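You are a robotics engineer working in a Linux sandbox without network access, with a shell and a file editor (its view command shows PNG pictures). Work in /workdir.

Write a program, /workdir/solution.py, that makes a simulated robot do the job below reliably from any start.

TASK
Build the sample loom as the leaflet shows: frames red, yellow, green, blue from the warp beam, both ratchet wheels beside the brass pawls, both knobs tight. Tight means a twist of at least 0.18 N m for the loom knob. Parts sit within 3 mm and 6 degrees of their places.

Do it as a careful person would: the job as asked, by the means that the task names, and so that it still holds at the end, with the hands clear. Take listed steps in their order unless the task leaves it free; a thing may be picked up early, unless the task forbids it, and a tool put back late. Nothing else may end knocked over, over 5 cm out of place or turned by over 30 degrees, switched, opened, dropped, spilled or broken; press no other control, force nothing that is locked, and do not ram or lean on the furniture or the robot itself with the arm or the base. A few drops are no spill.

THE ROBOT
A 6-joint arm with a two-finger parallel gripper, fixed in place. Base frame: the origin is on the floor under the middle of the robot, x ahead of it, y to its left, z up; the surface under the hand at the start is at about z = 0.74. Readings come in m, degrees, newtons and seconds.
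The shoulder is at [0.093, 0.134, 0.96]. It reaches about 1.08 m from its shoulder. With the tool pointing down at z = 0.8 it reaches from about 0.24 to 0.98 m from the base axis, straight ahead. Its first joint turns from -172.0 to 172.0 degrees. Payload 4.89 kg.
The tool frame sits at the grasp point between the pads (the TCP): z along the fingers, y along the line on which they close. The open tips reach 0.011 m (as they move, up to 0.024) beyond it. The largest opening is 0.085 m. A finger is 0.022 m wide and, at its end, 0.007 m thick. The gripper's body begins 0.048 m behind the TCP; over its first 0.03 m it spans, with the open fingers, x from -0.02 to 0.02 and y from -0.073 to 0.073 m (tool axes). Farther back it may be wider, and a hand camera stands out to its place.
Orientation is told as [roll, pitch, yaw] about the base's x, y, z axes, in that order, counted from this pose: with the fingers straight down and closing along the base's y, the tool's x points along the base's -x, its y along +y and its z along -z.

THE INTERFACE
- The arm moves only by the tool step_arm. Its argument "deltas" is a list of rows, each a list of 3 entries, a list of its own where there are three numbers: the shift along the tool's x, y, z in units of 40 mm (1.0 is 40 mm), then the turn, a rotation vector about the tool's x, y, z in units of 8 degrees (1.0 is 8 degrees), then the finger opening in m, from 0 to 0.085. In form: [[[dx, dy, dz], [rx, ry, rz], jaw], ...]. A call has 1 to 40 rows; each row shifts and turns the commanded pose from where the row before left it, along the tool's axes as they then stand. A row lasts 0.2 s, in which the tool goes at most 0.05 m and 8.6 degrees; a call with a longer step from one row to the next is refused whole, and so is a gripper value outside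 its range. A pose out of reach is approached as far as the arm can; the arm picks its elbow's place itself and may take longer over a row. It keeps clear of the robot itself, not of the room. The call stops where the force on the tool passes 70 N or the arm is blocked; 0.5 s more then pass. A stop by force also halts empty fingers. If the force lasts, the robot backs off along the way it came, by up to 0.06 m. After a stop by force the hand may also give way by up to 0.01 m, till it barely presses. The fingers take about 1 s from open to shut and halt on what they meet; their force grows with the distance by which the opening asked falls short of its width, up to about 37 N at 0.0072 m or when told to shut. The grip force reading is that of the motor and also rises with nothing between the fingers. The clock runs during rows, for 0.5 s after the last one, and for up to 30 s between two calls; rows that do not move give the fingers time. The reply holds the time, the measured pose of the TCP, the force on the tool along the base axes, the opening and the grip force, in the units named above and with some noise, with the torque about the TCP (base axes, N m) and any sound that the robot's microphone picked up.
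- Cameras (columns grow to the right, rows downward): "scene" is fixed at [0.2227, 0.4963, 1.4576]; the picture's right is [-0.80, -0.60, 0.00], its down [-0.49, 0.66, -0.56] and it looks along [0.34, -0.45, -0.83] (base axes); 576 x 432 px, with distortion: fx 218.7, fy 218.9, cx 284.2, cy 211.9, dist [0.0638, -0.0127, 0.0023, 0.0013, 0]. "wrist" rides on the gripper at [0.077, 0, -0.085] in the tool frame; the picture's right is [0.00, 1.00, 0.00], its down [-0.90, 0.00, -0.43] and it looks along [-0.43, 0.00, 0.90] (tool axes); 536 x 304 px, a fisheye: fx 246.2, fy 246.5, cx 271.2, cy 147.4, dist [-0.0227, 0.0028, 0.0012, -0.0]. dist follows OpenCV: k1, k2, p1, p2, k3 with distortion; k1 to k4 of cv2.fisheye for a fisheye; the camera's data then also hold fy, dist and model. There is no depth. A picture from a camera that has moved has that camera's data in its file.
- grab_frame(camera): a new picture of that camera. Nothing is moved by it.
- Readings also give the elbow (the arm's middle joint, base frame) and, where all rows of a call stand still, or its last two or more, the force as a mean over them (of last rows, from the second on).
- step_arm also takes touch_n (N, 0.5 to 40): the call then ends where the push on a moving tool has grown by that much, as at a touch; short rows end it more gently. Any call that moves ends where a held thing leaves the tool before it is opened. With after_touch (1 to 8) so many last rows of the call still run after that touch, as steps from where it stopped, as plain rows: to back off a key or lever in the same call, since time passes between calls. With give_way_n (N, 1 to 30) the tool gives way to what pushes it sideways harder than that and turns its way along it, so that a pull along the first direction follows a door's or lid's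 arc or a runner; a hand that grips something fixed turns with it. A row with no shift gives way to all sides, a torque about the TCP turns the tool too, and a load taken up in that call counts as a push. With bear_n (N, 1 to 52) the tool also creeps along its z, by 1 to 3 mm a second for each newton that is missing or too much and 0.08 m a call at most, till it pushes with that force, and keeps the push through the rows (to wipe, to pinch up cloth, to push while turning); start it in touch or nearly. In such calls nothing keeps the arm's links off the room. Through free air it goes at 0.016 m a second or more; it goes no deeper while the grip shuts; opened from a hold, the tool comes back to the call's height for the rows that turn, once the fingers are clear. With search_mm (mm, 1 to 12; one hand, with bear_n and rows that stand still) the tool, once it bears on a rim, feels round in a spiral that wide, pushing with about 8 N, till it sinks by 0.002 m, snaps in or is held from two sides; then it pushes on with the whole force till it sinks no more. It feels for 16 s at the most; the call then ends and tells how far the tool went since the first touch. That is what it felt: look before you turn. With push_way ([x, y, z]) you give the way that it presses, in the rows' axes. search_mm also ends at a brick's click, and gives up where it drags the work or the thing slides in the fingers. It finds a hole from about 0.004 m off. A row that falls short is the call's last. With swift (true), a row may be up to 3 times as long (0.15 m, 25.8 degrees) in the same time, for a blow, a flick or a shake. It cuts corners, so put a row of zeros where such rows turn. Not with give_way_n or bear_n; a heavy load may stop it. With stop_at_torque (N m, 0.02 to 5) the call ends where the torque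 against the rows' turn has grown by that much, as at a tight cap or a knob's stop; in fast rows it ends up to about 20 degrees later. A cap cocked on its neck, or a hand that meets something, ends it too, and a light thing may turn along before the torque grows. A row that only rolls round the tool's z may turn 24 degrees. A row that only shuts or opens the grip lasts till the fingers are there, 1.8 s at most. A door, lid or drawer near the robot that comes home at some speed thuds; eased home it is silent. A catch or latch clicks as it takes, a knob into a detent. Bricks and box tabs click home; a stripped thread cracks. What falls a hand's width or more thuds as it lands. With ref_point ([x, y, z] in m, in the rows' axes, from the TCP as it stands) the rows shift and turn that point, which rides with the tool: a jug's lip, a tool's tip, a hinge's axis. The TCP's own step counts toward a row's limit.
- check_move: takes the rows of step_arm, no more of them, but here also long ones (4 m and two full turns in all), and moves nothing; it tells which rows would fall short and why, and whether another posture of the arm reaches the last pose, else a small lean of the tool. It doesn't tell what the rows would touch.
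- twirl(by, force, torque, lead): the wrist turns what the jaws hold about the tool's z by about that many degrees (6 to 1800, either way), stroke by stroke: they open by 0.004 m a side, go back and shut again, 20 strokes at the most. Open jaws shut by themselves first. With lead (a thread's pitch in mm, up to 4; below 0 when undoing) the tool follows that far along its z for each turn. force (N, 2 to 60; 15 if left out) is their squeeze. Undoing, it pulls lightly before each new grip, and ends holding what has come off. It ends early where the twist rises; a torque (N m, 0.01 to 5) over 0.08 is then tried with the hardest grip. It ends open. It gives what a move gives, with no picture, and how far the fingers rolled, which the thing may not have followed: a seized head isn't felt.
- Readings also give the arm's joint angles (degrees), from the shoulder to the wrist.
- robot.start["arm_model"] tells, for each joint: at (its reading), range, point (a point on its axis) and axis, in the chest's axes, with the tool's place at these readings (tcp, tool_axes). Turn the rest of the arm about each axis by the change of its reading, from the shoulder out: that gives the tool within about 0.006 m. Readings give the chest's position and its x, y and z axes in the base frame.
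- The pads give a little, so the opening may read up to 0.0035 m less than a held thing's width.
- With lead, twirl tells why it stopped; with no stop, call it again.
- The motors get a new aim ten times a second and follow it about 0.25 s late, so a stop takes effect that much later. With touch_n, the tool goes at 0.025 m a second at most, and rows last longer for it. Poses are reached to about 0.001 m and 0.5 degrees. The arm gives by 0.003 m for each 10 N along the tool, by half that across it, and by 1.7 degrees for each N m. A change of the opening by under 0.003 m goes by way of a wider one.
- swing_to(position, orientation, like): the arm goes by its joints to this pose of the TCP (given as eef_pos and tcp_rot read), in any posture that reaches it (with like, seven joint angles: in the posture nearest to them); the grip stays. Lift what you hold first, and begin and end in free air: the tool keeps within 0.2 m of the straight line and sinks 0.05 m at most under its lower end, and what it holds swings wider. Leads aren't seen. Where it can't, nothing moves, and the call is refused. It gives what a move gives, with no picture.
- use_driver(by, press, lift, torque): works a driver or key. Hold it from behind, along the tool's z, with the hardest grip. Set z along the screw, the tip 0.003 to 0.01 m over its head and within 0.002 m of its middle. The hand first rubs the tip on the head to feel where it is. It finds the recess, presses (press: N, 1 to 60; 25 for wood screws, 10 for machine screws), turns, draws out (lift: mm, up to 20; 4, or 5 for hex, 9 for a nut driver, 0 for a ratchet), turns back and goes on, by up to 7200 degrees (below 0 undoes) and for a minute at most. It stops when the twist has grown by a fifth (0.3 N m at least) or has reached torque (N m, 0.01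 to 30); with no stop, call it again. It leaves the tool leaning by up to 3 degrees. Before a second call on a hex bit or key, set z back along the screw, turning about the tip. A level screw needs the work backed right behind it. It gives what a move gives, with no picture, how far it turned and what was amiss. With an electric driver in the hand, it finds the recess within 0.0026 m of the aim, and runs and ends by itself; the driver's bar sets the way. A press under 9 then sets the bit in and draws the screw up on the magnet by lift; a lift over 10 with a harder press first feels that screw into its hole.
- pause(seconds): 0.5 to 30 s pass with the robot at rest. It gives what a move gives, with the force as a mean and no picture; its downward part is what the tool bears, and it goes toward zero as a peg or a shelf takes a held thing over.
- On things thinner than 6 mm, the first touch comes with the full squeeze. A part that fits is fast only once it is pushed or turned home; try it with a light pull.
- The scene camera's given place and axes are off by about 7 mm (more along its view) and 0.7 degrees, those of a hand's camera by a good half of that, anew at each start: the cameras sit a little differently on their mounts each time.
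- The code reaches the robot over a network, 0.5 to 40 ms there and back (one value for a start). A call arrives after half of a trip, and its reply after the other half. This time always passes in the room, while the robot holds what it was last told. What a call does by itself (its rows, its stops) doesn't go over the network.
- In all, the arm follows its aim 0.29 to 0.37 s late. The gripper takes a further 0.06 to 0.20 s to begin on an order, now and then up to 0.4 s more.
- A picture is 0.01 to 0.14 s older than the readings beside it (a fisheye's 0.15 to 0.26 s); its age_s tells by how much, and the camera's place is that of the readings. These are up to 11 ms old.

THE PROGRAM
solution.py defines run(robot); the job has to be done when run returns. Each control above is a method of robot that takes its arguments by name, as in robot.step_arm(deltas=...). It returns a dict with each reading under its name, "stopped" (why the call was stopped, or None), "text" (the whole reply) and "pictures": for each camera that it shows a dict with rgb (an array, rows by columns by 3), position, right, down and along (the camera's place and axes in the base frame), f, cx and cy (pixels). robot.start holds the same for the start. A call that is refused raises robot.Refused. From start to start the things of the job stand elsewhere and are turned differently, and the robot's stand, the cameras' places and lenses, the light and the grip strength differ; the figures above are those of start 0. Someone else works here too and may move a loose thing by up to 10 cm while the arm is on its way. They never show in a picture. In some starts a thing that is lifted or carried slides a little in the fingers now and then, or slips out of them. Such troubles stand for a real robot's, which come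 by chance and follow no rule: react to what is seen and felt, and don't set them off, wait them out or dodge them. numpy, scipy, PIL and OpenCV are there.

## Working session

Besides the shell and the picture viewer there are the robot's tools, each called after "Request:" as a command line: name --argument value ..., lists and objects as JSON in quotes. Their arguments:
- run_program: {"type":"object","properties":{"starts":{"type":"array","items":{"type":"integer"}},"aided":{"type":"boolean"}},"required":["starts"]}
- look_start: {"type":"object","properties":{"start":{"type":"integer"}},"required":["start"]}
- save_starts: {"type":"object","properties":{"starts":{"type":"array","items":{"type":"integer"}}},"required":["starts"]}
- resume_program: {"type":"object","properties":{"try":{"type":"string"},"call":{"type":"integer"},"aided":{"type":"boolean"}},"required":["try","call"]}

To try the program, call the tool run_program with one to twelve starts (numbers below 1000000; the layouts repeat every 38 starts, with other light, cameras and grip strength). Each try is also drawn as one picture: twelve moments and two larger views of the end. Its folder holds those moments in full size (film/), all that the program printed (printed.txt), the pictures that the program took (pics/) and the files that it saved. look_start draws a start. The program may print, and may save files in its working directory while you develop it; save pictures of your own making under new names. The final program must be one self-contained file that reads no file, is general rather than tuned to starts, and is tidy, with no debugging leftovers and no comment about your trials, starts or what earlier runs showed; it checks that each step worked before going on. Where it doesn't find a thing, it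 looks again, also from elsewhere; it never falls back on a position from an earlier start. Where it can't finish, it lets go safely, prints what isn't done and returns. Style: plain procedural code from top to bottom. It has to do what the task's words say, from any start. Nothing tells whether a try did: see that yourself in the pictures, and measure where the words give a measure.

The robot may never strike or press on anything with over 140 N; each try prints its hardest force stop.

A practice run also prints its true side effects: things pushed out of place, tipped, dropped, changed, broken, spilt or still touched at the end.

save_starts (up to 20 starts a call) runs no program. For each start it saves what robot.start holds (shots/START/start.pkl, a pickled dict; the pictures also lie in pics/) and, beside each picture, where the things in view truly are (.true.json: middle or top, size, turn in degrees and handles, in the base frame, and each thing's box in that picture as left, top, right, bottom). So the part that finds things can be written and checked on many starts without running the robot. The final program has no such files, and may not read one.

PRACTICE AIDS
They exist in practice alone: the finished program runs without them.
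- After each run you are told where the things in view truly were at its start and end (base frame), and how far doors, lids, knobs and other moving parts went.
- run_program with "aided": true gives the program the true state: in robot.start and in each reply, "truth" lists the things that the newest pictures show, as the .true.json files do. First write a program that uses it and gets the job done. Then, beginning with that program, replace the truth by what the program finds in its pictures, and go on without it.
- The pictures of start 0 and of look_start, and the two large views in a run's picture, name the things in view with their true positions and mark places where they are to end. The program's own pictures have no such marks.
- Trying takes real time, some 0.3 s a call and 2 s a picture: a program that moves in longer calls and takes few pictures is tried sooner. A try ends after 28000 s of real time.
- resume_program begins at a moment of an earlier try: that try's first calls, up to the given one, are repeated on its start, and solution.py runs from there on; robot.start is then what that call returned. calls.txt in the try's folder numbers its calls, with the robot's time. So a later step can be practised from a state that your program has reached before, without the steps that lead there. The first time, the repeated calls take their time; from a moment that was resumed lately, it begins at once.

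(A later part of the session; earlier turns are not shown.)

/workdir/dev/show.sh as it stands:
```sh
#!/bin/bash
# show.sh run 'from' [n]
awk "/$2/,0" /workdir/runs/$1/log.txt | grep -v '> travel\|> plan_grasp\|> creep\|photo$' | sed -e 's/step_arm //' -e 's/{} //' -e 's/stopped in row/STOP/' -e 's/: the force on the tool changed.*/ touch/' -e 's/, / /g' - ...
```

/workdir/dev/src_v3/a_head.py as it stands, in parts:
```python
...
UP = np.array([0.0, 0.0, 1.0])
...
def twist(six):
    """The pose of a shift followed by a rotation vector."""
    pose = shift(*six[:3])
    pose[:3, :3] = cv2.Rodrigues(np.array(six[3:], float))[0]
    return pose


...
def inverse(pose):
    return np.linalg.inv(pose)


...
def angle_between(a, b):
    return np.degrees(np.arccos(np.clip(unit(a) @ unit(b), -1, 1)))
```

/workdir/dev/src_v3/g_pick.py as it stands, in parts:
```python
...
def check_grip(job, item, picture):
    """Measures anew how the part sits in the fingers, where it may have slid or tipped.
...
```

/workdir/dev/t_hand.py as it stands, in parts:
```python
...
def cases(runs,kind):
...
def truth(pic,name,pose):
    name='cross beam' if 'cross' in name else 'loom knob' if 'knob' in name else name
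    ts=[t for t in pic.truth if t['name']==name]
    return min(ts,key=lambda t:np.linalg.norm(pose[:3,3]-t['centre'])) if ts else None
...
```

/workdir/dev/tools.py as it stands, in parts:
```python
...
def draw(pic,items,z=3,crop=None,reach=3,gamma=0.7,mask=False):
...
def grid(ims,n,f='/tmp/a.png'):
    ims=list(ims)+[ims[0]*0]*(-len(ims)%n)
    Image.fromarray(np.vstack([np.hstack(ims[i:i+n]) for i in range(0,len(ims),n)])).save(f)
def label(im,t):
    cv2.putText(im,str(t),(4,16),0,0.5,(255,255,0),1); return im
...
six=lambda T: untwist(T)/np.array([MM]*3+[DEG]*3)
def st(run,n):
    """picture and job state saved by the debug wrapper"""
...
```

```bash
cd /workdir && sed -n 172,184p runs/019_start1/log.txt | cut -c1-200; sed -n 198,208p runs/019_start1/log.txt | cut -c1-200; echo; sed -n 104,113p runs/019_start12/log.txt | cut -c1-200;  sed -n 166,177p runs/019_start12/log.txt | cut -c1-200; sed -n 398,409p runs/019_start12/log.txt | cut -c1-200; echo; sed -n 176,215p runs/019_start2/log.txt | cut -c1-200; sed -n 300,345p runs/019_start2/log.txt | cut -c1-200
```

```text
 grasp [-0.   -0.   47.59 -0.   -0.   -0.  ] open 28 direct True turns 0
> travel
 #86 step_arm rows 3 {} t 209.9 p [ 908.7 -203.7  895.5] r [-0.1, 3.8, -44.7] F [-0.3, -0.2, -1.3] T [-0.03, 0.0, -0.03] gap 28.2 0.0 
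#87 step_arm rows 4 {} t 211.4 p [ 907.9 -202.   878.2] r [-0.1, 3.8, -44.7] F [-0.8, -0.2, 0.6] T [0.03, -0.03, -0.04] gap 28.2 0.0 
settled [ 0.85 -0.28 -1.04  0.1   0.18 -0.05]
#88 step_arm rows 12 {'touch_n': 3.5} t 214.5 p [ 907.8 -200.3  844.8] r [-0.1, 3.8, -44.7] F [-0.3, 0.6, 0.0] T [-0.04, 0.04, -0.05] gap 28.2 0.0 
#89 step_arm rows 1 {} t 216.0 p [ 907.8 -200.4  844.8] r [-0.1, 3.8, -44.7] F [-0.3, -0.1, -0.6] T [0.0, 0.0, -0.02] gap 8.1 23.7 
#90 step_arm rows 7 {} t 218.1 p [ 907.7 -200.4  879.9] r [-0.1, 3.8, -44.7] F [-0.3, 0.2, -0.8] T [-0.02, -0.02, 0.03] gap 8.1 23.6 
> travel
 #91 step_arm rows 28 {} t 225.5 p [ 569.2 -400.   968.8] r [-0.3, 4.2, -121.6] F [1.2, -0.2, -1.1] T [-0.01, 0.03, 0.03] gap 0.0 18.6 stopped in row 28: the held thing left the tool; the commanded po
 !! Setback travel it slipped out of the fingers
setback it slipped out of the fingers
> locate green heddle frame
> travel
 #97 step_arm rows 4 {} t 234.9 p [ 789.3 -333.3  889. ] r [0.0, 8.4, -44.7] F [0.4, -0.2, 0.6] T [-0.01, 0.01, -0.01] gap 27.8 0.1 
#98 step_arm rows 4 {} t 236.4 p [ 787.1 -329.4  871.1] r [0.0, 8.4, -44.7] F [-0.9, 0.2, 0.5] T [-0.04, 0.0, -0.01] gap 27.8 0.1 
settled [ 0.92  0.16 -0.02 -0.02  0.17 -0.13]
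#99 step_arm rows 12 {'touch_n': 3.5} t 239.5 p [ 783.6 -327.1  839.2] r [0.0, 8.4, -44.7] F [-0.4, -0.6, 0.0] T [-0.01, 0.02, 0.01] gap 27.8 0.0 
#100 step_arm rows 1 {} t 241.0 p [ 783.6 -327.1  839.2] r [-0.1, 8.4, -44.7] F [0.8, -0.4, 0.0] T [0.01, 0.0, -0.03] gap 8.3 23.9 
#101 step_arm rows 7 {} t 243.1 p [ 784.2 -326.2  875.3] r [0.0, 8.4, -44.7] F [-0.4, 0.6, -0.9] T [0.0, 0.0, -0.03] gap 8.3 23.9 
> travel
 #102 step_arm rows 22 {} t 245.7 p [ 774.6 -329.6  997.9] r [-0.2, 8.2, -48.0] F [-0.8, -0.7, -0.9] T [0.0, 0.01, -0.01] gap 0.0 19.7 stopped in row 9: the held thing left the tool; the commanded pos
 !! Setback travel it slipped out of the fingers
setback it slipped out of the fingers

 > plan_grasp red heddle frame
 grasp [ 0.   -0.   47.59 -0.   -0.   -0.  ] open 28 direct True turns 0
> travel
 #51 step_arm rows 3 {} t 131.7 p [ 752.7 -226.5  893.4] r [0.1, -3.9, -44.5] F [-0.6, -0.2, 0.6] T [0.01, 0.0, -0.01] gap 28.0 0.1 
#52 step_arm rows 4 {} t 133.2 p [ 752.9 -227.6  874.2] r [0.1, -3.9, -44.5] F [0.1, 0.2, -0.1] T [0.05, -0.03, -0.01] gap 28.0 0.0 
settled [ 0.23 -0.31  0.87 -0.13 -0.06 -0.13]
#53 step_arm rows 12 {'touch_n': 3.5} t 136.2 p [ 754.1 -229.3  843.5] r [0.1, -3.9, -44.5] F [0.6, -0.1, -0.9] T [0.01, -0.01, 0.0] gap 28.0 0.0 
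#54 step_arm rows 1 {} t 137.7 p [ 754.1 -229.3  843.5] r [0.2, -3.9, -44.5] F [-0.5, 0.2, 0.1] T [0.03, -0.03, -0.01] gap 8.1 20.2 
#55 step_arm rows 7 {} t 139.8 p [ 755.2 -228.9  878.5] r [0.1, -3.9, -44.5] F [-0.3, 0.3, 0.1] T [-0.02, -0.01, 0.0] gap 0.0 15.9 
setback it slipped out of the fingers
settled [-0.2   0.35 -0.03  0.09 -0.14  0.04]
#82 step_arm rows 12 {'touch_n': 3.5} t 191.7 p [ 849.8 -136.4  845.1] r [-0.1, 4.2, -44.4] F [0.0, -0.4, -0.5] T [-0.02, 0.0, -0.01] gap 28.2 0.0 
#83 step_arm rows 1 {} t 192.9 p [ 849.8 -136.4  845.2] r [-0.1, 4.2, -44.4] F [0.4, -0.7, 0.5] T [0.0, 0.0, -0.04] gap 7.8 19.9 
#84 step_arm rows 7 {} t 195.0 p [ 849.4 -136.2  880.4] r [-0.1, 4.2, -44.4] F [0.3, -0.1, -0.4] T [0.0, -0.01, -0.04] gap 7.8 20.3 
> travel
 #85 step_arm rows 26 {} t 201.4 p [ 535.4 -472.2  969.9] r [-0.1, 3.5, -124.6] F [0.1, 0.1, 0.0] T [0.0, -0.04, -0.02] gap 7.8 20.3 
#86 photo
SAMPLE 86 yellow heddle frame 4 0.005 | 2.220446049250313e-16 0.0 0.04759290673980432 -2.0717477731908811e-16 -3.141592653589793 -9.047864859063598e-19 | -0.0010946764228860761 -0.0 0.0519163919704570
> travel
 #87 step_arm rows 26 {} t 206.6 p [ 836.6 -149.1 1002.2] r [0.0, 4.4, -47.1] F [0.3, 0.8, -0.5] T [-0.07, 0.03, -0.02] gap 0.1 15.4 stopped in row 21: the held thing left the tool; the commanded pose
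 !! Setback travel it slipped out of the fingers
setback it slipped out of the fingers
 grasp [-0.    0.   39.59 -0.   -0.    0.  ] open 28 direct True turns 0
> travel
 #204 step_arm rows 5 {} t 442.4 p [ 775.1 -189.1  871.2] r [-0.2, -15.6, -44.5] F [-0.4, 0.6, 0.6] T [-0.01, 0.01, 0.01] gap 28.3 0.1 
#205 step_arm rows 4 {} t 443.9 p [ 778.3 -191.   853.3] r [-0.2, -15.6, -44.5] F [0.1, 0.2, 0.5] T [0.0, 0.02, 0.02] gap 28.3 0.1 
settled [ 0.37  0.58  0.77  0.18 -0.08 -0.06]
#206 step_arm rows 12 {'touch_n': 3.5} t 446.9 p [ 783.2 -196.5  823. ] r [-0.2, -15.6, -44.5] F [0.1, -0.8, -0.3] T [-0.02, 0.0, 0.0] gap 28.3 0.1 
#207 step_arm rows 1 {} t 448.4 p [ 783.2 -196.5  823.1] r [-0.2, -15.6, -44.5] F [-0.2, -0.5, 0.2] T [-0.01, -0.01, 0.01] gap 8.0 19.7 
#208 step_arm rows 7 {} t 450.5 p [ 783.5 -197.6  858.5] r [-0.2, -15.6, -44.5] F [0.2, 0.2, -0.5] T [-0.03, -0.03, 0.01] gap 8.0 20.0 
> travel
 #209 step_arm rows 30 {} t 454.9 p [ 479.5 -243.6  956.4] r [-0.9, -13.0, -90.0] F [1.1, 1.1, 1.0] T [-0.04, 0.06, 0.0] gap 0.2 14.3 stopped in row 18: the held thing left the tool; the commanded pos
 !! Setback travel it slipped out of the fingers
setback it slipped out of the fingers

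 #88 step_arm rows 4 {} t 207.1 p [932.7 -87.5 895.1] r [0.1, 8.6, -46.4] F [-0.6, 0.2, 0.1] T [-0.01, -0.01, 0.05] gap 27.6 0.1 
#89 step_arm rows 4 {} t 208.5 p [930.  -86.5 878.6] r [0.2, 9.3, -46.4] F [0.2, -0.1, 0.9] T [-0.01, -0.02, -0.01] gap 27.6 0.0 
#90 step_arm rows 2 {} t 209.6 p [933.2 -88.7 878.9] r [0.3, 9.2, -46.4] F [0.2, -0.5, 0.2] T [-0.01, -0.01, -0.05] gap 27.6 0.1 
settled [-0.19  0.02 -3.22 -0.35 -2.57  0.24]
#91 step_arm rows 13 {'touch_n': 3.5} t 212.9 p [927.7 -83.6 844.2] r [0.1, 10.6, -45.9] F [-0.4, 0.3, -0.8] T [-0.03, 0.03, 0.01] gap 27.6 0.0 
#92 step_arm rows 1 {} t 214.3 p [927.7 -83.6 844.2] r [0.1, 10.6, -45.9] F [0.4, -0.4, -1.2] T [0.02, 0.04, 0.02] gap 7.9 32.6 
#93 step_arm rows 7 {} t 216.4 p [927.7 -82.2 880.4] r [0.1, 10.6, -45.9] F [-0.9, 0.5, 0.2] T [-0.03, 0.0, -0.02] gap 7.9 33.0 
> travel
 #94 step_arm rows 15 {} t 218.5 p [ 804.7 -175.4  919.4] r [0.2, 7.4, -8.3] F [-0.8, -0.6, 0.9] T [0.07, -0.07, 0.03] gap 0.0 26.4 stopped in row 8: the held thing left the tool; the commanded pose i
 !! Setback travel it slipped out of the fingers
setback it slipped out of the fingers
> locate green heddle frame
 #95 step_arm rows 1 {} t 220.3 p [ 805.7 -173.8  918.5] r [0.3, 7.4, -8.3] F [0.6, -0.4, -0.3] T [-0.02, 0.02, 0.01] gap 85.3 0.1 
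 > plan_grasp green heddle frame
 grasp [-0.   -0.   47.59  0.   -0.    0.  ] open 28 direct True turns 0
 > travel
  #96 step_arm rows 8 {} t 222.6 p [ 863.7 -167.7  967.6] r [0.1, 0.1, -46.2] F [0.3, -0.1, -0.6] T [-0.01, -0.01, -0.01] gap 85.3 0.0 
 #97 photo
 > travel
  #98 step_arm rows 5 {} t 224.4 p [ 797.  -200.1  910.5] r [0.1, 0.0, -46.2] F [-0.7, -0.3, 0.0] T [-0.03, -0.01, 0.02] gap 85.3 0.2 
 #99 photo
 judge 2 q 0.02 [ 801.78 -211.66  791.56] yaw -51.80 tilt 0.2 truth d [43.78 34.34 -1.44] dyaw -1.8 tilt 7
 judge 1 q 0.02 [ 801.79 -211.52  793.74] yaw -51.71 tilt 0.6 truth d [43.79 34.48  0.74] dyaw -1.7 tilt 7
 > look_around green heddle frame
  > travel
   #100 step_arm rows 7 {} t 227.1 p [ 784.7 -260.2  969.9] r [0.2, -0.1, -14.2] F [-0.7, 0.6, 0.1] T [-0.01, 0.0, 0.01] gap 85.3 0.0 
  #101 photo
  > travel
   #102 step_arm rows 5 {} t 228.8 p [ 814.  -144.5  969.1] r [0.0, -0.1, -14.3] F [0.3, 0.0, 0.7] T [-0.02, 0.02, 0.0] gap 85.3 0.1 
  #103 photo
 < look_around cpu 3s
 > plan_grasp green heddle frame
 grasp [31.42 -0.   47.35 -0.    8.    0.  ] open 28 direct True turns 0
 > travel
  #104 step_arm rows 7 {} t 235.9 p [ 843.8 -246.2  967.4] r [0.3, 2.2, -51.0] F [-0.4, 0.1, -0.2] T [0.0, -0.04, 0.06] gap 85.3 0.1 
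 #105 photo
 > travel
  #106 step_arm rows 5 {} t 237.6 p [ 774.3 -274.4  910.4] r [-0.2, 2.4, -51.5] F [0.1, -0.1, 0.4] T [-0.01, 0.01, 0.0] gap 85.3 0.0 
 #107 photo
 judge 2 q 0.68 [ 757.95 -246.3   792.32] yaw -50.44 tilt 6.9 truth d [-0.05 -0.3  -0.68] dyaw -0.4 tilt 7
SAMPLE 152 green heddle frame 4 0.0 | 0.028000000000000025 -0.0 0.04759290673980443 1.4185971617789132e-17 -3.141592653589793 8.045771895644981e-18 | 0.026521863383491162 -0.0 0.05088526105219626 -3.2
> travel
 #153 step_arm rows 23 {} t 344.8 p [ 772.2 -272.7  879.2] r [6.9, 4.0, -50.2] F [0.4, 0.0, -0.9] T [-0.01, 0.01, -0.01] gap 8.0 32.7 
#154 step_arm rows 3 {} t 346.1 p [ 773.4 -272.3  869.6] r [6.9, 4.0, -50.2] F [0.6, 0.1, -0.9] T [-0.02, -0.02, -0.01] gap 8.0 32.8 
settled [-0.11  0.34  0.34  0.12 -0.19  0.26]
#155 step_arm rows 11 {'touch_n': 5} t 348.9 p [ 772.7 -271.9  840.8] r [6.8, 4.2, -49.8] F [-2.0, -0.1, 3.6] T [0.02, 0.14, 0.0] gap 8.0 32.9 
> let_go green heddle frame
 #156 step_arm rows 1 {} t 350.4 p [ 772.7 -271.9  840.8] r [6.7, 4.1, -49.8] F [0.3, 0.1, -0.4] T [0.03, 0.01, 0.0] gap 12.7 0.0 
 #157 step_arm rows 10 {} t 353.1 p [ 771.9 -274.9  910.3] r [6.7, 4.2, -49.8] F [-0.7, 0.4, -0.9] T [-0.03, -0.02, 0.03] gap 12.7 0.2 
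> locate blue heddle frame
 #158 step_arm rows 1 {} t 354.7 p [ 771.8 -274.9  910.1] r [7.1, 4.0, -49.7] F [0.4, -0.7, 0.5] T [0.0, -0.02, 0.02] gap 85.2 0.0 
 > plan_grasp blue heddle frame
 grasp [ 0.    0.   47.59  0.   -0.    0.  ] open 28 direct True turns 0
 > travel
  #159 step_arm rows 6 {} t 356.6 p [ 859.1 -176.2  967.9] r [0.1, -0.2, -46.0] F [-0.8, -0.4, 0.5] T [0.02, 0.02, -0.01] gap 85.2 0.1 
 #160 photo
 > travel
  #161 step_arm rows 5 {} t 358.4 p [ 893.5 -111.   907.1] r [0.1, -0.3, -46.0] F [0.1, -0.5, 0.7] T [0.02, 0.0, 0.02] gap 85.2 0.1 
 #162 photo
 judge 2 q 0.02 [ 893.02 -111.65  796.63] yaw -47.77 tilt 5.1 truth d [34.02 50.35  3.63] dyaw 2.2 tilt 7
 judge 1 q 0.02 [ 893.83 -112.28  796.24] yaw -47.58 tilt 5.6 truth d [34.83 49.72  3.24] dyaw 2.4 tilt 7
 > look_around blue heddle frame
  > travel
   #163 step_arm rows 7 {} t 361.1 p [ 884.3 -170.1  969.8] r [0.0, -0.2, -6.9] F [0.4, 0.0, -0.4] T [0.0, -0.02, -0.06] gap 85.2 0.0 
  #164 photo
  > travel
   #165 step_arm rows 5 {} t 362.8 p [897.9 -50.5 970.4] r [0.3, 0.0, -7.0] F [0.3, 0.4, -0.3] T [0.0, -0.03, 0.03] gap 85.2 0.0 
  #166 photo
 < look_around cpu 4s
 > plan_grasp blue heddle frame
 grasp [ 0.    0.   47.59  0.   -0.    0.  ] open 15 direct True turns 0
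 > travel
  #167 step_arm rows 9 {} t 370.3 p [ 908.8 -148.   977.9] r [7.3, 0.2, -50.6] F [0.4, -0.3, 0.3] T [-0.03, 0.02, -0.03] gap 85.2 0.0 
 #168 photo
 > travel
  #169 step_arm rows 5 {} t 372.1 p [ 847.8 -171.4  909.8] r [7.3, 0.2, -50.5] F [-1.1, -1.2, 0.5] T [-0.02, -0.01, -0.01] gap 85.2 0.1 
 #170 photo
 judge 2 q 0.86 [ 859.7  -161.69  791.95] yaw -50.45 tilt 7.3 truth d [ 0.7   0.31 -1.05] dyaw -0.4 tilt 7
 judge 1 q 0.96 [ 859.6  -161.87  792.71] yaw -50.48 tilt 7.3 truth d [ 0.6   0.13 -0.29] dyaw -0.5 tilt 7
 > plan_grasp blue heddle frame
 grasp [ 0.    0.   47.59 -0.   -0.    0.  ] open 15 direct True turns 0
< locate cpu 7s
> travel
 #171 step_arm rows 3 {} t 375.1 p [ 849.6 -170.   894.7] r [7.2, 0.0, -50.5] F [0.8, 0.5, 0.0] T [-0.02, -0.01, -0.01] gap 15.0 0.1 
#172 step_arm rows 4 {} t 376.5 p [ 852.7 -167.5  875.9] r [7.2, 0.0, -50.5] F [-0.6, -0.3, 0.0] T [-0.01, 0.02, -0.01] gap 15.0 0.2 
#173 step_arm rows 2 {} t 377.6 p [ 852.  -168.8  876. ] r [7.2, 0.0, -50.6] F [0.5, -0.3, -0.9] T [0.01, 0.01, -0.01] gap 15.0 0.0 
```

```bash
cd /workdir && cat > dev/slides.py <<'E'
import re,sys,glob,numpy as np
np.set_printoptions(precision=1,suppress=True,linewidth=200)
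num=lambda s:[float(x) for x in re.findall(r'-?\d+\.?\d*',s)]
for r in sorted(glob.glob(f'/workdir/runs/{sys.argv[1]}')):
    g0=None;n=0;out=[];forced=False
    for l in open(r+'/log.txt'):
        m=re.match(r'\s*> pick_up (.*)',l)
        if m: item=m.group(1); g0=None; forced=False
        if 'FORCED' in l: forced=True
        if 'grip q' in l:
            g=np.array(num(l.split('grip q')[1])[1:7])
            if g0 is None: g0=g; n+=1; first=True
            elif first:
                d=g-g0; first=False
                if np.abs(d[:3]).max()>2.2 or abs(d[4])>3 and abs(d[4])<300: out.append(f'{item[:8]} {d[[0,2,4]]}')
        if 'left the tool' in l and not forced: out.append(f'{item[:8]} OUT')
    print(r.split('/')[-1],n,'grips:','; '.join(out))
E
python3 dev/slides.py '01[2578]*'
```

```text
012_start3 1 grips: first kn OUT
012_start4 0 grips: 
012_start5 0 grips: 
012_start7 1 grips: 
015_start3 3 grips: 
015_start4 5 grips: 
015_start5 2 grips: 
015_start7 4 grips: 
017_start0 16 grips: 
017_start14 16 grips: take-up  [-1.4  2.6 -0. ]; green he [-2.8  4.9  0.1]; reed rai OUT; castle b [0.  5.8 3.1]
017_start17 16 grips: yellow h [ 1.4 -3.9  0. ]; green he [ 1.1 -2.7 -0.5]; first kn [-2.1  2.4 -0. ]
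017_start19 5 grips: 
017_start41 13 grips: reed [-0.4  2.2  0.2]
017_start5 14 grips: 
017_start54 0 grips: 
017_start9 13 grips: 
018_start1 17 grips: red hedd [-1.3  2.6 -1.9]; red hedd [-3.6 -1.4  0.3]; yellow h OUT; blue hed [-3.1  4.8 -3.5]; reed [2.8 5.7 4.1]
018_start10 9 grips: 
018_start12 10 grips: red hedd [-0.   3.1  2.7]; blue hed OUT
018_start13 8 grips: 
018_start2 10 grips: red hedd [-4.  -3.4 -0. ]
018_start54 15 grips: yellow h [1.3 4.8 0.2]
018_start6 12 grips: yellow h [13.   4.5 24.4]
018_start8 8 grips: 
```

```bash
cd /workdir && cat > dev/t_tip.py <<'E'
exec(open('/workdir/dev/tools.py').read())
import re,os
exec(open('/workdir/dev/t_hand.py').read().split("if __name__")[0].split('import re,os')[1])
def samples():
    for r in sorted(glob.glob('/workdir/runs/019_*')):
        for l in open(r+'/log.txt'):
            if l.startswith('SAMPLE'):
                a,b,c=l.split('|'); a=a.split(); name=' '.join(a[2:-2])
                pic,job=st(os.path.basename(r),int(a[1])); yield os.path.basename(r)[9:]+' '+a[1],name,pic,job,twist([float(x) for x in b.split()]),twist([float(x) for x in c.split()])
    for run,name,first,n in cases(sorted(os.path.basename(r) for r in glob.glob('/workdir/runs/01[78]*')),'frame'):
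        if 'frame' not in name and name!='reed': continue
        pic,job=st(run,n); g=st(run,first)[1].grip
        if abs(g[1,1])>0.9 and abs(g[2,2])>0.9 and (n==first and 'F' in sys.argv or n!=first): yield 'n'+run[9:]+f' {n}',name,pic,job,g,None
if __name__=='__main__':
    ims=[];E=[]
    for tag,name,pic,job,nominal,true in samples():
        it=job.by[name]; job.grip=nominal; q=check_grip(job,it,pic)
        P=pic.tool@job.grip; t=truth(pic,name,P)
        if t is None: continue
        tilt=90-angle_between(P[:3,0],UP); tt=min(t['tilt'],180-t['tilt'])
        e=np.r_[(P[:3,3]-t['centre'])*1000@(P[:3,:3]),abs(tilt)-tt] if true is None else six(inverse(true)@job.grip)[[0,1,2,4]]
        chk=(P[:3,3]-t['centre'])*1000@(P[:3,:3])
        E.append(e); ch=six(inverse(nominal)@(true if true is not None else nominal))
        if abs(e[0])>2.2 or abs(e[2])>3.5 or abs(e[3])>2.5:
            print(tag,name[:6],f'q {q:.2f}','err',e,'truth d',chk,'change',ch[[2,4]])
            ims.append(label(draw(pic,[(it.shape,P)],z=3,mask=True)[:,3*231:3*311],f'{tag} {q:.2f}'))
    E=np.array(E); print(len(E),'bad',len(ims),np.median(E,0),np.median(np.abs(E-np.median(E,0)),0)); grid(ims[:8],8) if ims else 0
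E
export OMP_NUM_THREADS=1; time python3 dev/t_tip.py
```

```text
1 35 red he q 0.93 err [ 3.32 -0.25 -6.31 -9.05] truth d [ 2.04  0.49 -7.15] change [ -2.   -12.02]
1 55 red he q 0.92 err [ 1.39 -0.06 -2.88 -4.1 ] truth d [ 1.08  0.03 -4.54] change [ -4.37 -12.03]
1 73 red he q 0.89 err [-0.75  0.25 -4.24  0.92] truth d [-0.41  0.55 -0.52] change [ -5.56 -12.07]
1 114 blue h q 0.80 err [-7.54 -0.21  4.84 19.55] truth d [ 1.13  0.27 -5.48] change [-1.36 -7.99]
1 133 blue h q 0.63 err [ 0.11 -0.25 -3.82  2.02] truth d [10.76 -0.24 -3.5 ] change [ 0.07 11.74]
1 169 reed q 0.84 err [ 0.4  -0.34 -7.8  -0.75] truth d [ 1.56  0.26 -9.37] change [-3.37  8.02]
1 186 reed q 0.90 err [ 1.2  -0.33 -3.31 -5.45] truth d [ 0.77  0.15 -4.65] change [ -7.07 -11.75]
12 68 yellow q 0.95 err [ 1.01  0.22 -5.86 -0.07] truth d [-0.91  0.34 -0.62] change [-4.2   8.13]
12 155 blue h q 0.94 err [ 0.64  0.47 -6.45 -0.86] truth d [-1.28  0.8  -0.39] change [-4.61  8.03]
12 173 blue h q 0.96 err [-0.56  0.32 -5.25  0.25] truth d [-1.13  1.09 -1.23] change [-7.85  7.81]
12 192 blue h q 0.91 err [  5.54   0.5    5.45 -10.61] truth d [5.93 1.07 4.  ] change [ -6.63 -11.97]
13 70 red he q 0.90 err [-0.22  0.35  1.18  2.75] truth d [-0.22 -0.01  0.72] change [ 0.6  -7.99]
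13 123 yellow q 0.95 err [ 1.72  0.55  0.42 -4.21] truth d [ 0.94 -0.   -0.37] change [  1.11 -18.06]
13 261 reed q 0.83 err [ 1.24  0.53 -3.2  -3.65] truth d [ 0.81  0.26 -3.85] change [  0.57 -11.93]
13 278 reed q 0.86 err [ 0.68  0.48 -3.04 -3.  ] truth d [ 0.43 -0.04 -2.87] change [ -2.69 -12.01]
17 36 red he q 0.95 err [  6.04   0.21   6.76 -10.95] truth d [ 6.44 -0.12  6.37] change [ -8.23 -12.11]
17 71 red he q 0.99 err [ 2.53  0.25  3.09 -4.7 ] truth d [3.11 0.1  3.23] change [ -4.37 -17.71]
17 181 green  q 0.66 err [ 2.32  0.08  7.23 -5.42] truth d [ 3.22 -0.07  7.12] change [-3.07 -0.07]
17 257 reed q 0.76 err [ 2.81  0.02  5.19 -3.59] truth d [3.91 0.2  4.99] change [ -3.41 -11.89]
6 73 red he q 0.87 err [0.   0.21 5.24 0.07] truth d [-1.81  0.05  4.58] change [-8.18  4.09]
6 90 yellow q 0.73 err [0.48 0.1  4.43 0.77] truth d [-1.83  0.    4.54] change [ 0.29 -7.96]
6 108 yellow q 0.86 err [ 0.25  0.5   4.27 -0.03] truth d [-1.15  0.28  3.78] change [-5.42  3.99]
6 200 blue h q 0.96 err [-1.85  1.01 -1.51  3.56] truth d [-3.62  1.02 -2.55] change [  1.3 -12.2]
n2 54 red he q 0.90 err [-4.25  0.09  2.14  5.9 ] truth d [-4.25  0.09  2.14] change [ 0. -0.]
n54 123 red he q 0.66 err [-20.4   -0.85 -34.86 -58.59] truth d [-20.4   -0.85 -34.86] change [ 0. -0.]
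172 bad 25 [ 0.07  0.21 -0.16 -0.03] [0.4  0.27 0.5  0.42]
real	5m27.632s
user	5m15.859s
sys	0m1.502s
```

View /tmp/a.png

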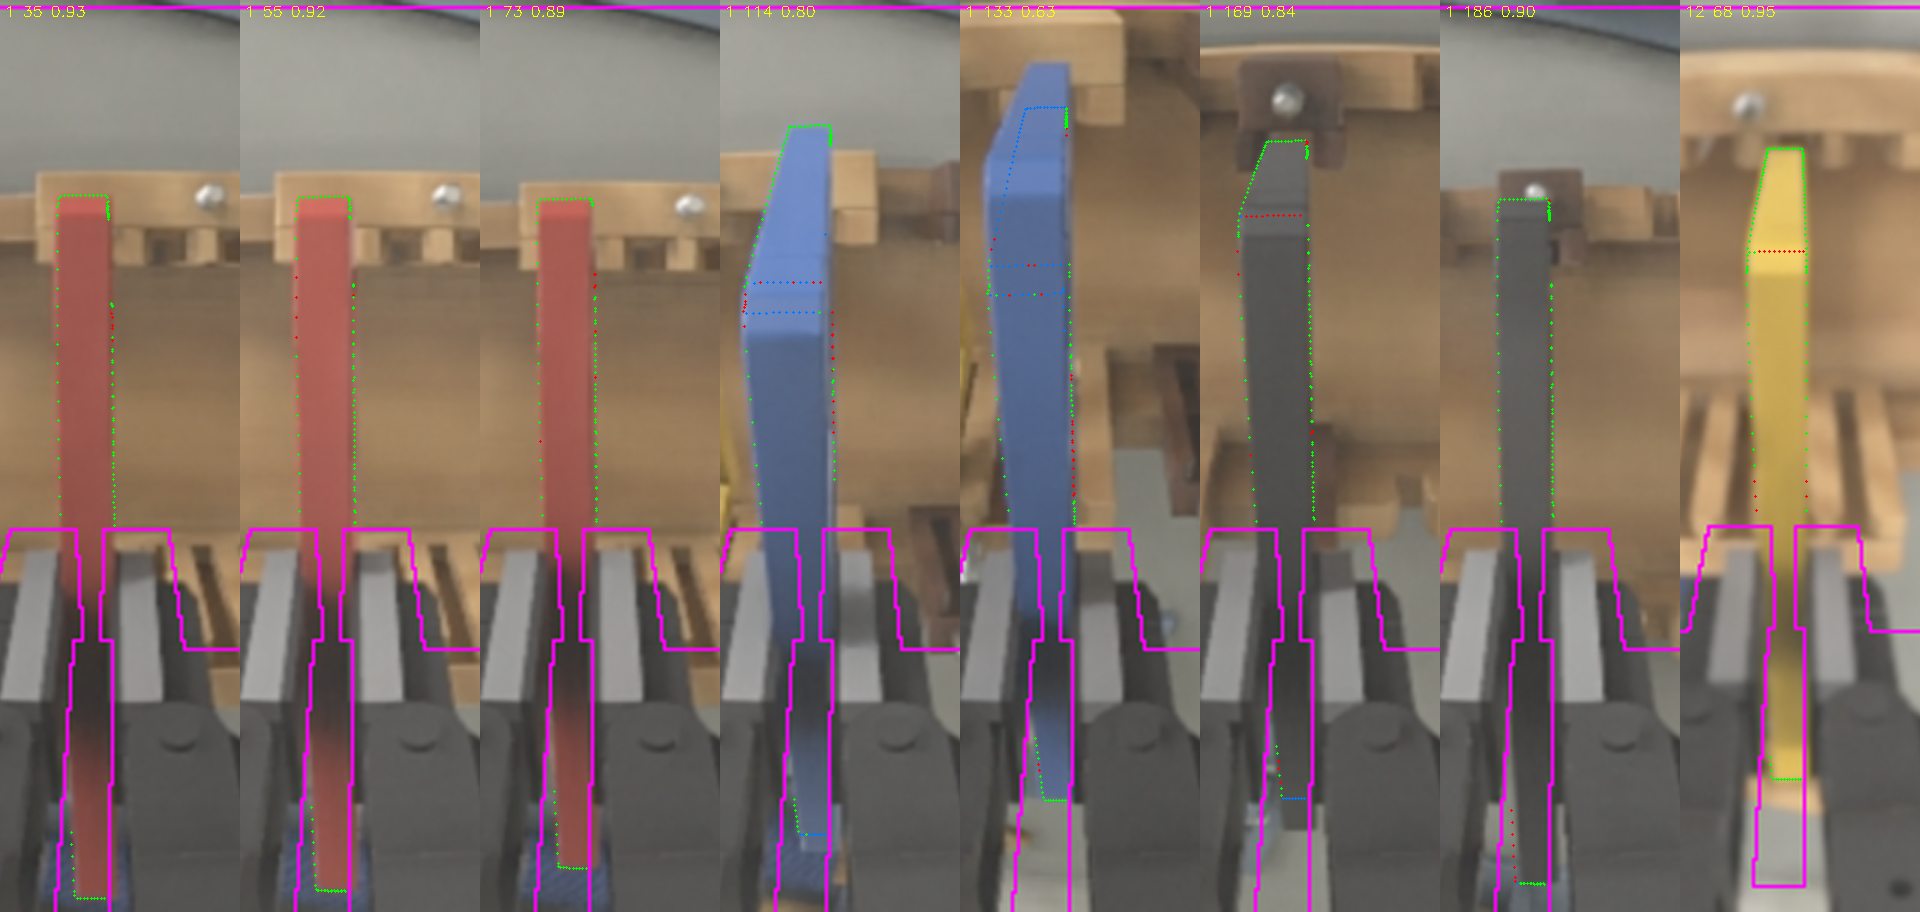

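```bash
cd /workdir; W=170 dev/show.sh 018_start6 'drop yellow' 75 | grep -n "grip q\|put_in\|seat\|STOP\|etback" | cut -c1-170; echo; grep -h "touch_n': 9" runs/01[78]*/log.txt | grep -c "stopped in"; grep -h "touch_n': 9" runs/01[78]*/log.txt | wc -l; grep -c "touch_n': 9.*stopped in" runs/01[78]*/log.txt
```

```text
16: grip q 0.98 [ -0.62 0.56 47.62 -0.31 0.12 -179.73] truth d [-0.07 -0.31 0.11] dyaw 0.0 tilt 0
18: !! Setback pick_up it slipped out of the fingers
38: grip q 0.9 [-13.67 1.46 42.46 -0.66 -25.34 -0.15] truth d [ 9.95 -8.18 4.11] dyaw -0.5 tilt 0
41:> put_in yellow heddle frame
45: grip q 0.8 [-0.67 0.83 46.94 -0.44 -0.91 -0.27] truth d [-0.39 1.07 -0.03] dyaw -0.3 tilt 25
53: #99 rows 15 {'touch_n': 5} t 231.4 p [ 481. -308.2 859.1] r [-0.5 0.9 -64.6] F [-1.0 0.8 0.8] T [-0.02 -0.05 0.04] gap 8.0 26.7 STOP 9 touch
54: #100 rows 8 {'touch_n': 5} t 232.7 p [ 481. -308.2 859. ] r [-0.5 0.9 -64.6] F [-1.0 0.3 1.8] T [-0.1 -0.05 0.01] gap 8.0 26.5 STOP 4 touch
55:< put_in cpu 4s
60:seat True q 0.99 [-1.56 0.09 0.24 0.12 -0.15 -0.36] truth d [ 0.37 -0.21 0.2 ] tilt 0

63
174
runs/017_start0/log.txt:5
runs/017_start14/log.txt:16
runs/017_start17/log.txt:4
runs/017_start19/log.txt:0
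runs/017_start41/log.txt:0
runs/017_start5/log.txt:0
runs/017_start54/log.txt:0
runs/017_start9/log.txt:0
runs/018_start1/log.txt:0
runs/018_start10/log.txt:0
runs/018_start12/log.txt:0
runs/018_start13/log.txt:0
runs/018_start2/log.txt:0
runs/018_start54/log.txt:38
runs/018_start6/log.txt:0
runs/018_start8/log.txt:0
```

```bash
cd /workdir && for s in 0 14 17; do echo == $s; grep -E "> put_in .*(frame|reed$)|touch_n': 9.*stopped in|grip q" runs/017_start$s/log.txt | grep -B3 -A1 "stopped in" | sed -e 's/step_arm //' -e 's/: the force.*//' -e 's/, / /g' -e 's/  */ /g' | cut -c1-150 | head -30; done
```

```text
== 0
> put_in blue heddle frame
 grip q 0.88 [-17.02 0.27 46.65 0.12 -1.63 0.07] truth d [-1.67 0.13 2.14] dyaw -0.1 tilt 1
 grip q 0.87 [-17.46 0.31 46.49 0.14 -2.48 0.01] truth d [-1.46 -0.03 1.7 ] dyaw -0.1 tilt 1
 #172 rows 20 {'touch_n': 9} t 333.9 p [ 476.7 -316.2 880.2] r [0.0 2.8 16.9] F [-3.9 -1.3 -0.4] T [-0.05 0.09 0.0] gap 8.1 36.6 stopped in row 17
 #173 rows 6 {'touch_n': 9} t 335.0 p [ 476.7 -316.3 877.7] r [0.0 2.8 16.9] F [-2.8 -0.8 -2.2] T [-0.06 0.14 -0.01] gap 8.1 37.3 stopped in row 3
 #174 rows 5 {'touch_n': 9} t 336.2 p [ 476.5 -316.2 875.1] r [0.1 2.9 17.0] F [-6.6 -2.4 -0.4] T [-0.07 0.14 -0.03] gap 8.1 37.0 stopped in row 3
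 #175 rows 4 {'touch_n': 9} t 337.6 p [ 476.8 -317.3 868. ] r [0.6 2.7 17.1] F [-0.9 0.3 -0.9] T [-0.01 -0.01 0.01] gap 8.1 36.6 stopped in row 4
 grip q 0.86 [-17.61 0.39 45.34 0.17 -3.1 -0.05] truth d [-1.65 0.58 2.97] dyaw 0.1 tilt 0
--
> put_in blue heddle frame
 grip q 0.9 [-14.73 0.27 47.03 0.12 -0.68 0.01] truth d [-0.76 -0.09 0.53] dyaw 0.2 tilt 1
 grip q 0.88 [-14.75 0.25 46.76 0.11 -0.88 -0.02] truth d [-0.84 -0.5 1.56] dyaw 0.3 tilt 1
 #255 rows 20 {'touch_n': 9} t 483.4 p [ 478. -315.8 878. ] r [0.1 0.8 17.2] F [-2.8 -0.8 0.5] T [-0.01 0.08 0.01] gap 8.2 37.4 stopped in row 18
 grip q 0.66 [-15.26 0.18 40.85 0.06 0.35 0.1 ] truth d [-2.35 1.97 0.2 ] dyaw -0.4 tilt 1
== 14
 grip q 0.9 [ -18. 0.65 45.42 4.53 0.46 -179.64] truth d [-1.16 -0.19 2.36] dyaw -0.6 tilt 1
 grip q 0.9 [ -18.95 0.66 45.3 6.56 0.47 -179.49] truth d [-1. 0.2 2.27] dyaw -0.8 tilt 0
 grip q 0.98 [ -19.48 0.66 44.61 8.24 0.47 -179.38] truth d [-0.56 0.6 2.09] dyaw -0.3 tilt 0
 #241 rows 20 {'touch_n': 9} t 471.7 p [ 539.3 -323.8 870.7] r [0.4 5.5 40.5] F [-0.2 0.2 -0.4] T [0.0 0.0 -0.02] gap 8.1 23.8 stopped in row 20
 grip q 0.95 [ -20.29 0.63 44.63 10.39 0.46 -179.26] truth d [-0.17 -0.01 0.65] dyaw -0.4 tilt 1
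--
 grip q 0.86 [ -18.55 0.64 51.15 2.17 0.48 -179.58] truth d [7.29 7.3 8.38] dyaw -0.6 tilt 14
 grip q 0.87 [ -18.72 0.62 52.01 1.58 0.47 -179.6 ] truth d [8.06 7.98 7.85] dyaw -0.6 tilt 14
 grip q 0.85 [ -18.14 0.61 51.95 1.26 0.47 -179.69] truth d [7.83 7.28 7.79] dyaw -0.5 tilt 14
 #298 rows 20 {'touch_n': 9} t 557.7 p [ 526.2 -309.5 943.5] r [0.2 0.7 40.4] F [0.8 0.7 -0.9] T [-0.02 0.0 -0.01] gap 8.0 24.0 stopped in row 3
 #299 rows 20 {'touch_n': 9} t 559.0 p [ 524.7 -308.9 941.6] r [0.2 0.7 40.4] F [0.8 0.1 -0.9] T [0.0 -0.02 0.01] gap 8.0 23.4 stopped in row 4
 #300 rows 20 {'touch_n': 9} t 560.1 p [ 524.7 -310.1 940.5] r [0.1 0.6 40.4] F [1.4 0.9 0.1] T [-0.02 -0.01 0.03] gap 8.0 23.2 stopped in row 3
 #301 rows 19 {'touch_n': 9} t 561.3 p [ 524.6 -310. 939.9] r [0.2 0.7 40.4] F [-0.9 -0.3 -0.2] T [0.02 0.01 0.01] gap 8.0 23.8 stopped in row 3
 grip q 0.64 [ -17.17 0.54 48.83 0.05 0.39 -179.78] truth d [12.42 9.81 11.02] dyaw -0.3 tilt 25
 #308 rows 20 {'touch_n': 9} t 570.4 p [ 524.5 -309.4 938.9] r [0.4 0.0 40.5] F [0.1 0.7 -0.9] T [-0.03 -0.02 -0.02] gap 8.0 23.5 stopped in row 3
 #309 rows 20 {'touch_n': 9} t 571.6 p [ 525.1 -308.6 936.9] r [0.3 -0.1 40.5] F [-0.3 -0.6 0.3] T [0.02 -0.04 -0.01] gap 8.0 24.6 stopped in row 4
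 #310 rows 19 {'touch_n': 9} t 572.8 p [ 525.2 -307.9 935.3] r [0.4 -0.1 40.5] F [-0.2 0.4 0.3] T [-0.03 0.0 0.01] gap 8.0 23.9 stopped in row 3
 #311 rows 19 {'touch_n': 9} t 574.0 p [ 524.7 -307.8 934.4] r [0.3 0.0 40.5] F [0.7 -1.1 0.5] T [-0.04 -0.04 0.03] gap 8.0 24.1 stopped in row 3
 grip q 0.62 [ -16.49 0.51 46.23 -1.28 0.34 -179.68] truth d [16.69 14.26 12.46] dyaw 0.2 tilt 35
 #316 rows 20 {'touch_n': 9} t 581.3 p [ 525.5 -311.1 934.1] r [0.2 -1.2 40.5] F [1.3 0.4 0.6] T [0.08 -0.13 -0.02] gap 8.0 23.4 stopped in row 4
 #317 rows 19 {'touch_n': 9} t 582.5 p [ 524.6 -310.3 933.7] r [0.2 -1.1 40.5] F [0.2 -0.5 0.3] T [0.01 -0.05 0.01] gap 8.0 23.8 stopped in row 3
 #318 rows 19 {'touch_n': 9} t 583.6 p [ 524.6 -310.3 933.3] r [0.2 -1.1 40.5] F [0.5 0.6 0.7] T [0.01 -0.06 -0.02] gap 8.0 23.9 stopped in row 3
 grip q 0.58 [ -14.74 0.55 44.32 -2.27 0.3 -179.6 ] truth d [18.67 16.23 12.49] dyaw -0.4 tilt 41
 #323 rows 20 {'touch_n': 9} t 591.3 p [ 525.5 -310. 932.2] r [0.2 -1.4 41.0] F [2.8 2.0 0.7] T [0.07 -0.1 0.0] gap 8.0 23.5 stopped in row 4
 #324 rows 19 {'touch_n': 9} t 592.5 p [ 525.4 -309.8 931.5] r [0.1 -1.4 41.0] F [3.1 2.2 -0.3] T [0.06 -0.11 0.01] gap 8.0 24.1 stopped in row 3
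 grip q 0.65 [ -13.98 0.63 42.81 -3.2 0.23 -179.5 ] truth d [20.01 16.75 13.28] dyaw 0.0 tilt 45
 #330 rows 20 {'touch_n': 9} t 601.1 p [ 529. -306. 925.1] r [0.0 -2.0 40.5] F [1.0 0.3 0.3] T [0.04 -0.06 0.02] gap 8.0 23.5 stopped in row 5
 #331 rows 18 {'touch_n': 9} t 602.2 p [ 528.7 -305.7 924.6] r [0.1 -2.1 40.5] F [1.9 1.5 0.4] T [0.06 -0.11 -0.02] gap 8.0 24.4 stopped in row 3
 grip q 0.6 [ -10.41 0.45 38.92 -5.91 0.11 -179.54] truth d [ 13.3 -21.91 15.28] dyaw -0.5 tilt 51
== 17
 grip q 0.82 [-13.23 -0.07 43.29 -0.04 -1.18 -0. ] truth d [ 0.71 -0.22 1.94] dyaw -0.2 tilt 1
 grip q 0.81 [-12.65 -0. 40.68 -0.01 -1.28 -0.09] truth d [2.05 0.52 4.96] dyaw 0.4 tilt 2
 grip q 0.73 [-13.47 -0.04 44.49 -0.02 -1.12 -0.22] truth d [1.22 0.04 1.51] dyaw 0.6 tilt 2
 #286 rows 20 {'touch_n': 9} t 552.9 p [ 557.8 -219.6 875.8] r [0.1 0.9 -152.7] F [4.5 2.0 0.0] T [0.01 -0.03 0.0] gap 8.1 39.5 stopped in row 18
 #287 rows 5 {'touch_n': 9} t 554.0 p [ 557.7 -219.7 875.9] r [0.1 1.1 -152.7] F [3.9 1.5 0.5] T [0.05 -0.08 -0.02] gap 8.1 39.5 stopped in row 3
 grip q 0.79 [-13.57 0.05 41.79 0.01 -2.04 -0.17] truth d [ 1.38 -0.2 3.19] dyaw 0.5 tilt 0
 #293 rows 20 {'touch_n': 9} t 566.3 p [ 558.8 -218.9 863.4] r [-0.1 1.6 -152.7] F [-0.7 1.3 0.5] T [-0.01 0.05 -0.01] gap 8.1 40.2 stopped in row 20
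 grip q 0.79 [-14.25 0.05 44.38 0.02 -2.06 -0.22] truth d [0.42 0.04 0.66] dyaw 0.4 tilt 1
--
> put_in blue heddle frame
 grip q 0.63 [-14.48 -0.14 46.04 -0.06 -1.16 0.02] truth d [ 0.6 -0.41 2.14] dyaw -0.4 tilt 1
 grip q 0.78 [-14.02 -0.13 44.53 -0.06 -1.19 -0.01] truth d [0.84 0.33 3.95] dyaw 0.4 tilt 1
 #338 rows 20 {'touch_n': 9} t 645.1 p [ 549.6 -201.4 864.1] r [-0.2 1.4 -152.6] F [-0.5 1.6 -0.1] T [0.03 -0.02 -0.01] gap 8.2 39.8 stopped in row 20
 grip q 0.79 [-14.09 -0.17 44.49 -0.08 -1.43 0.05] truth d [1. 0.16 4.31] dyaw 0.4 tilt 1
```

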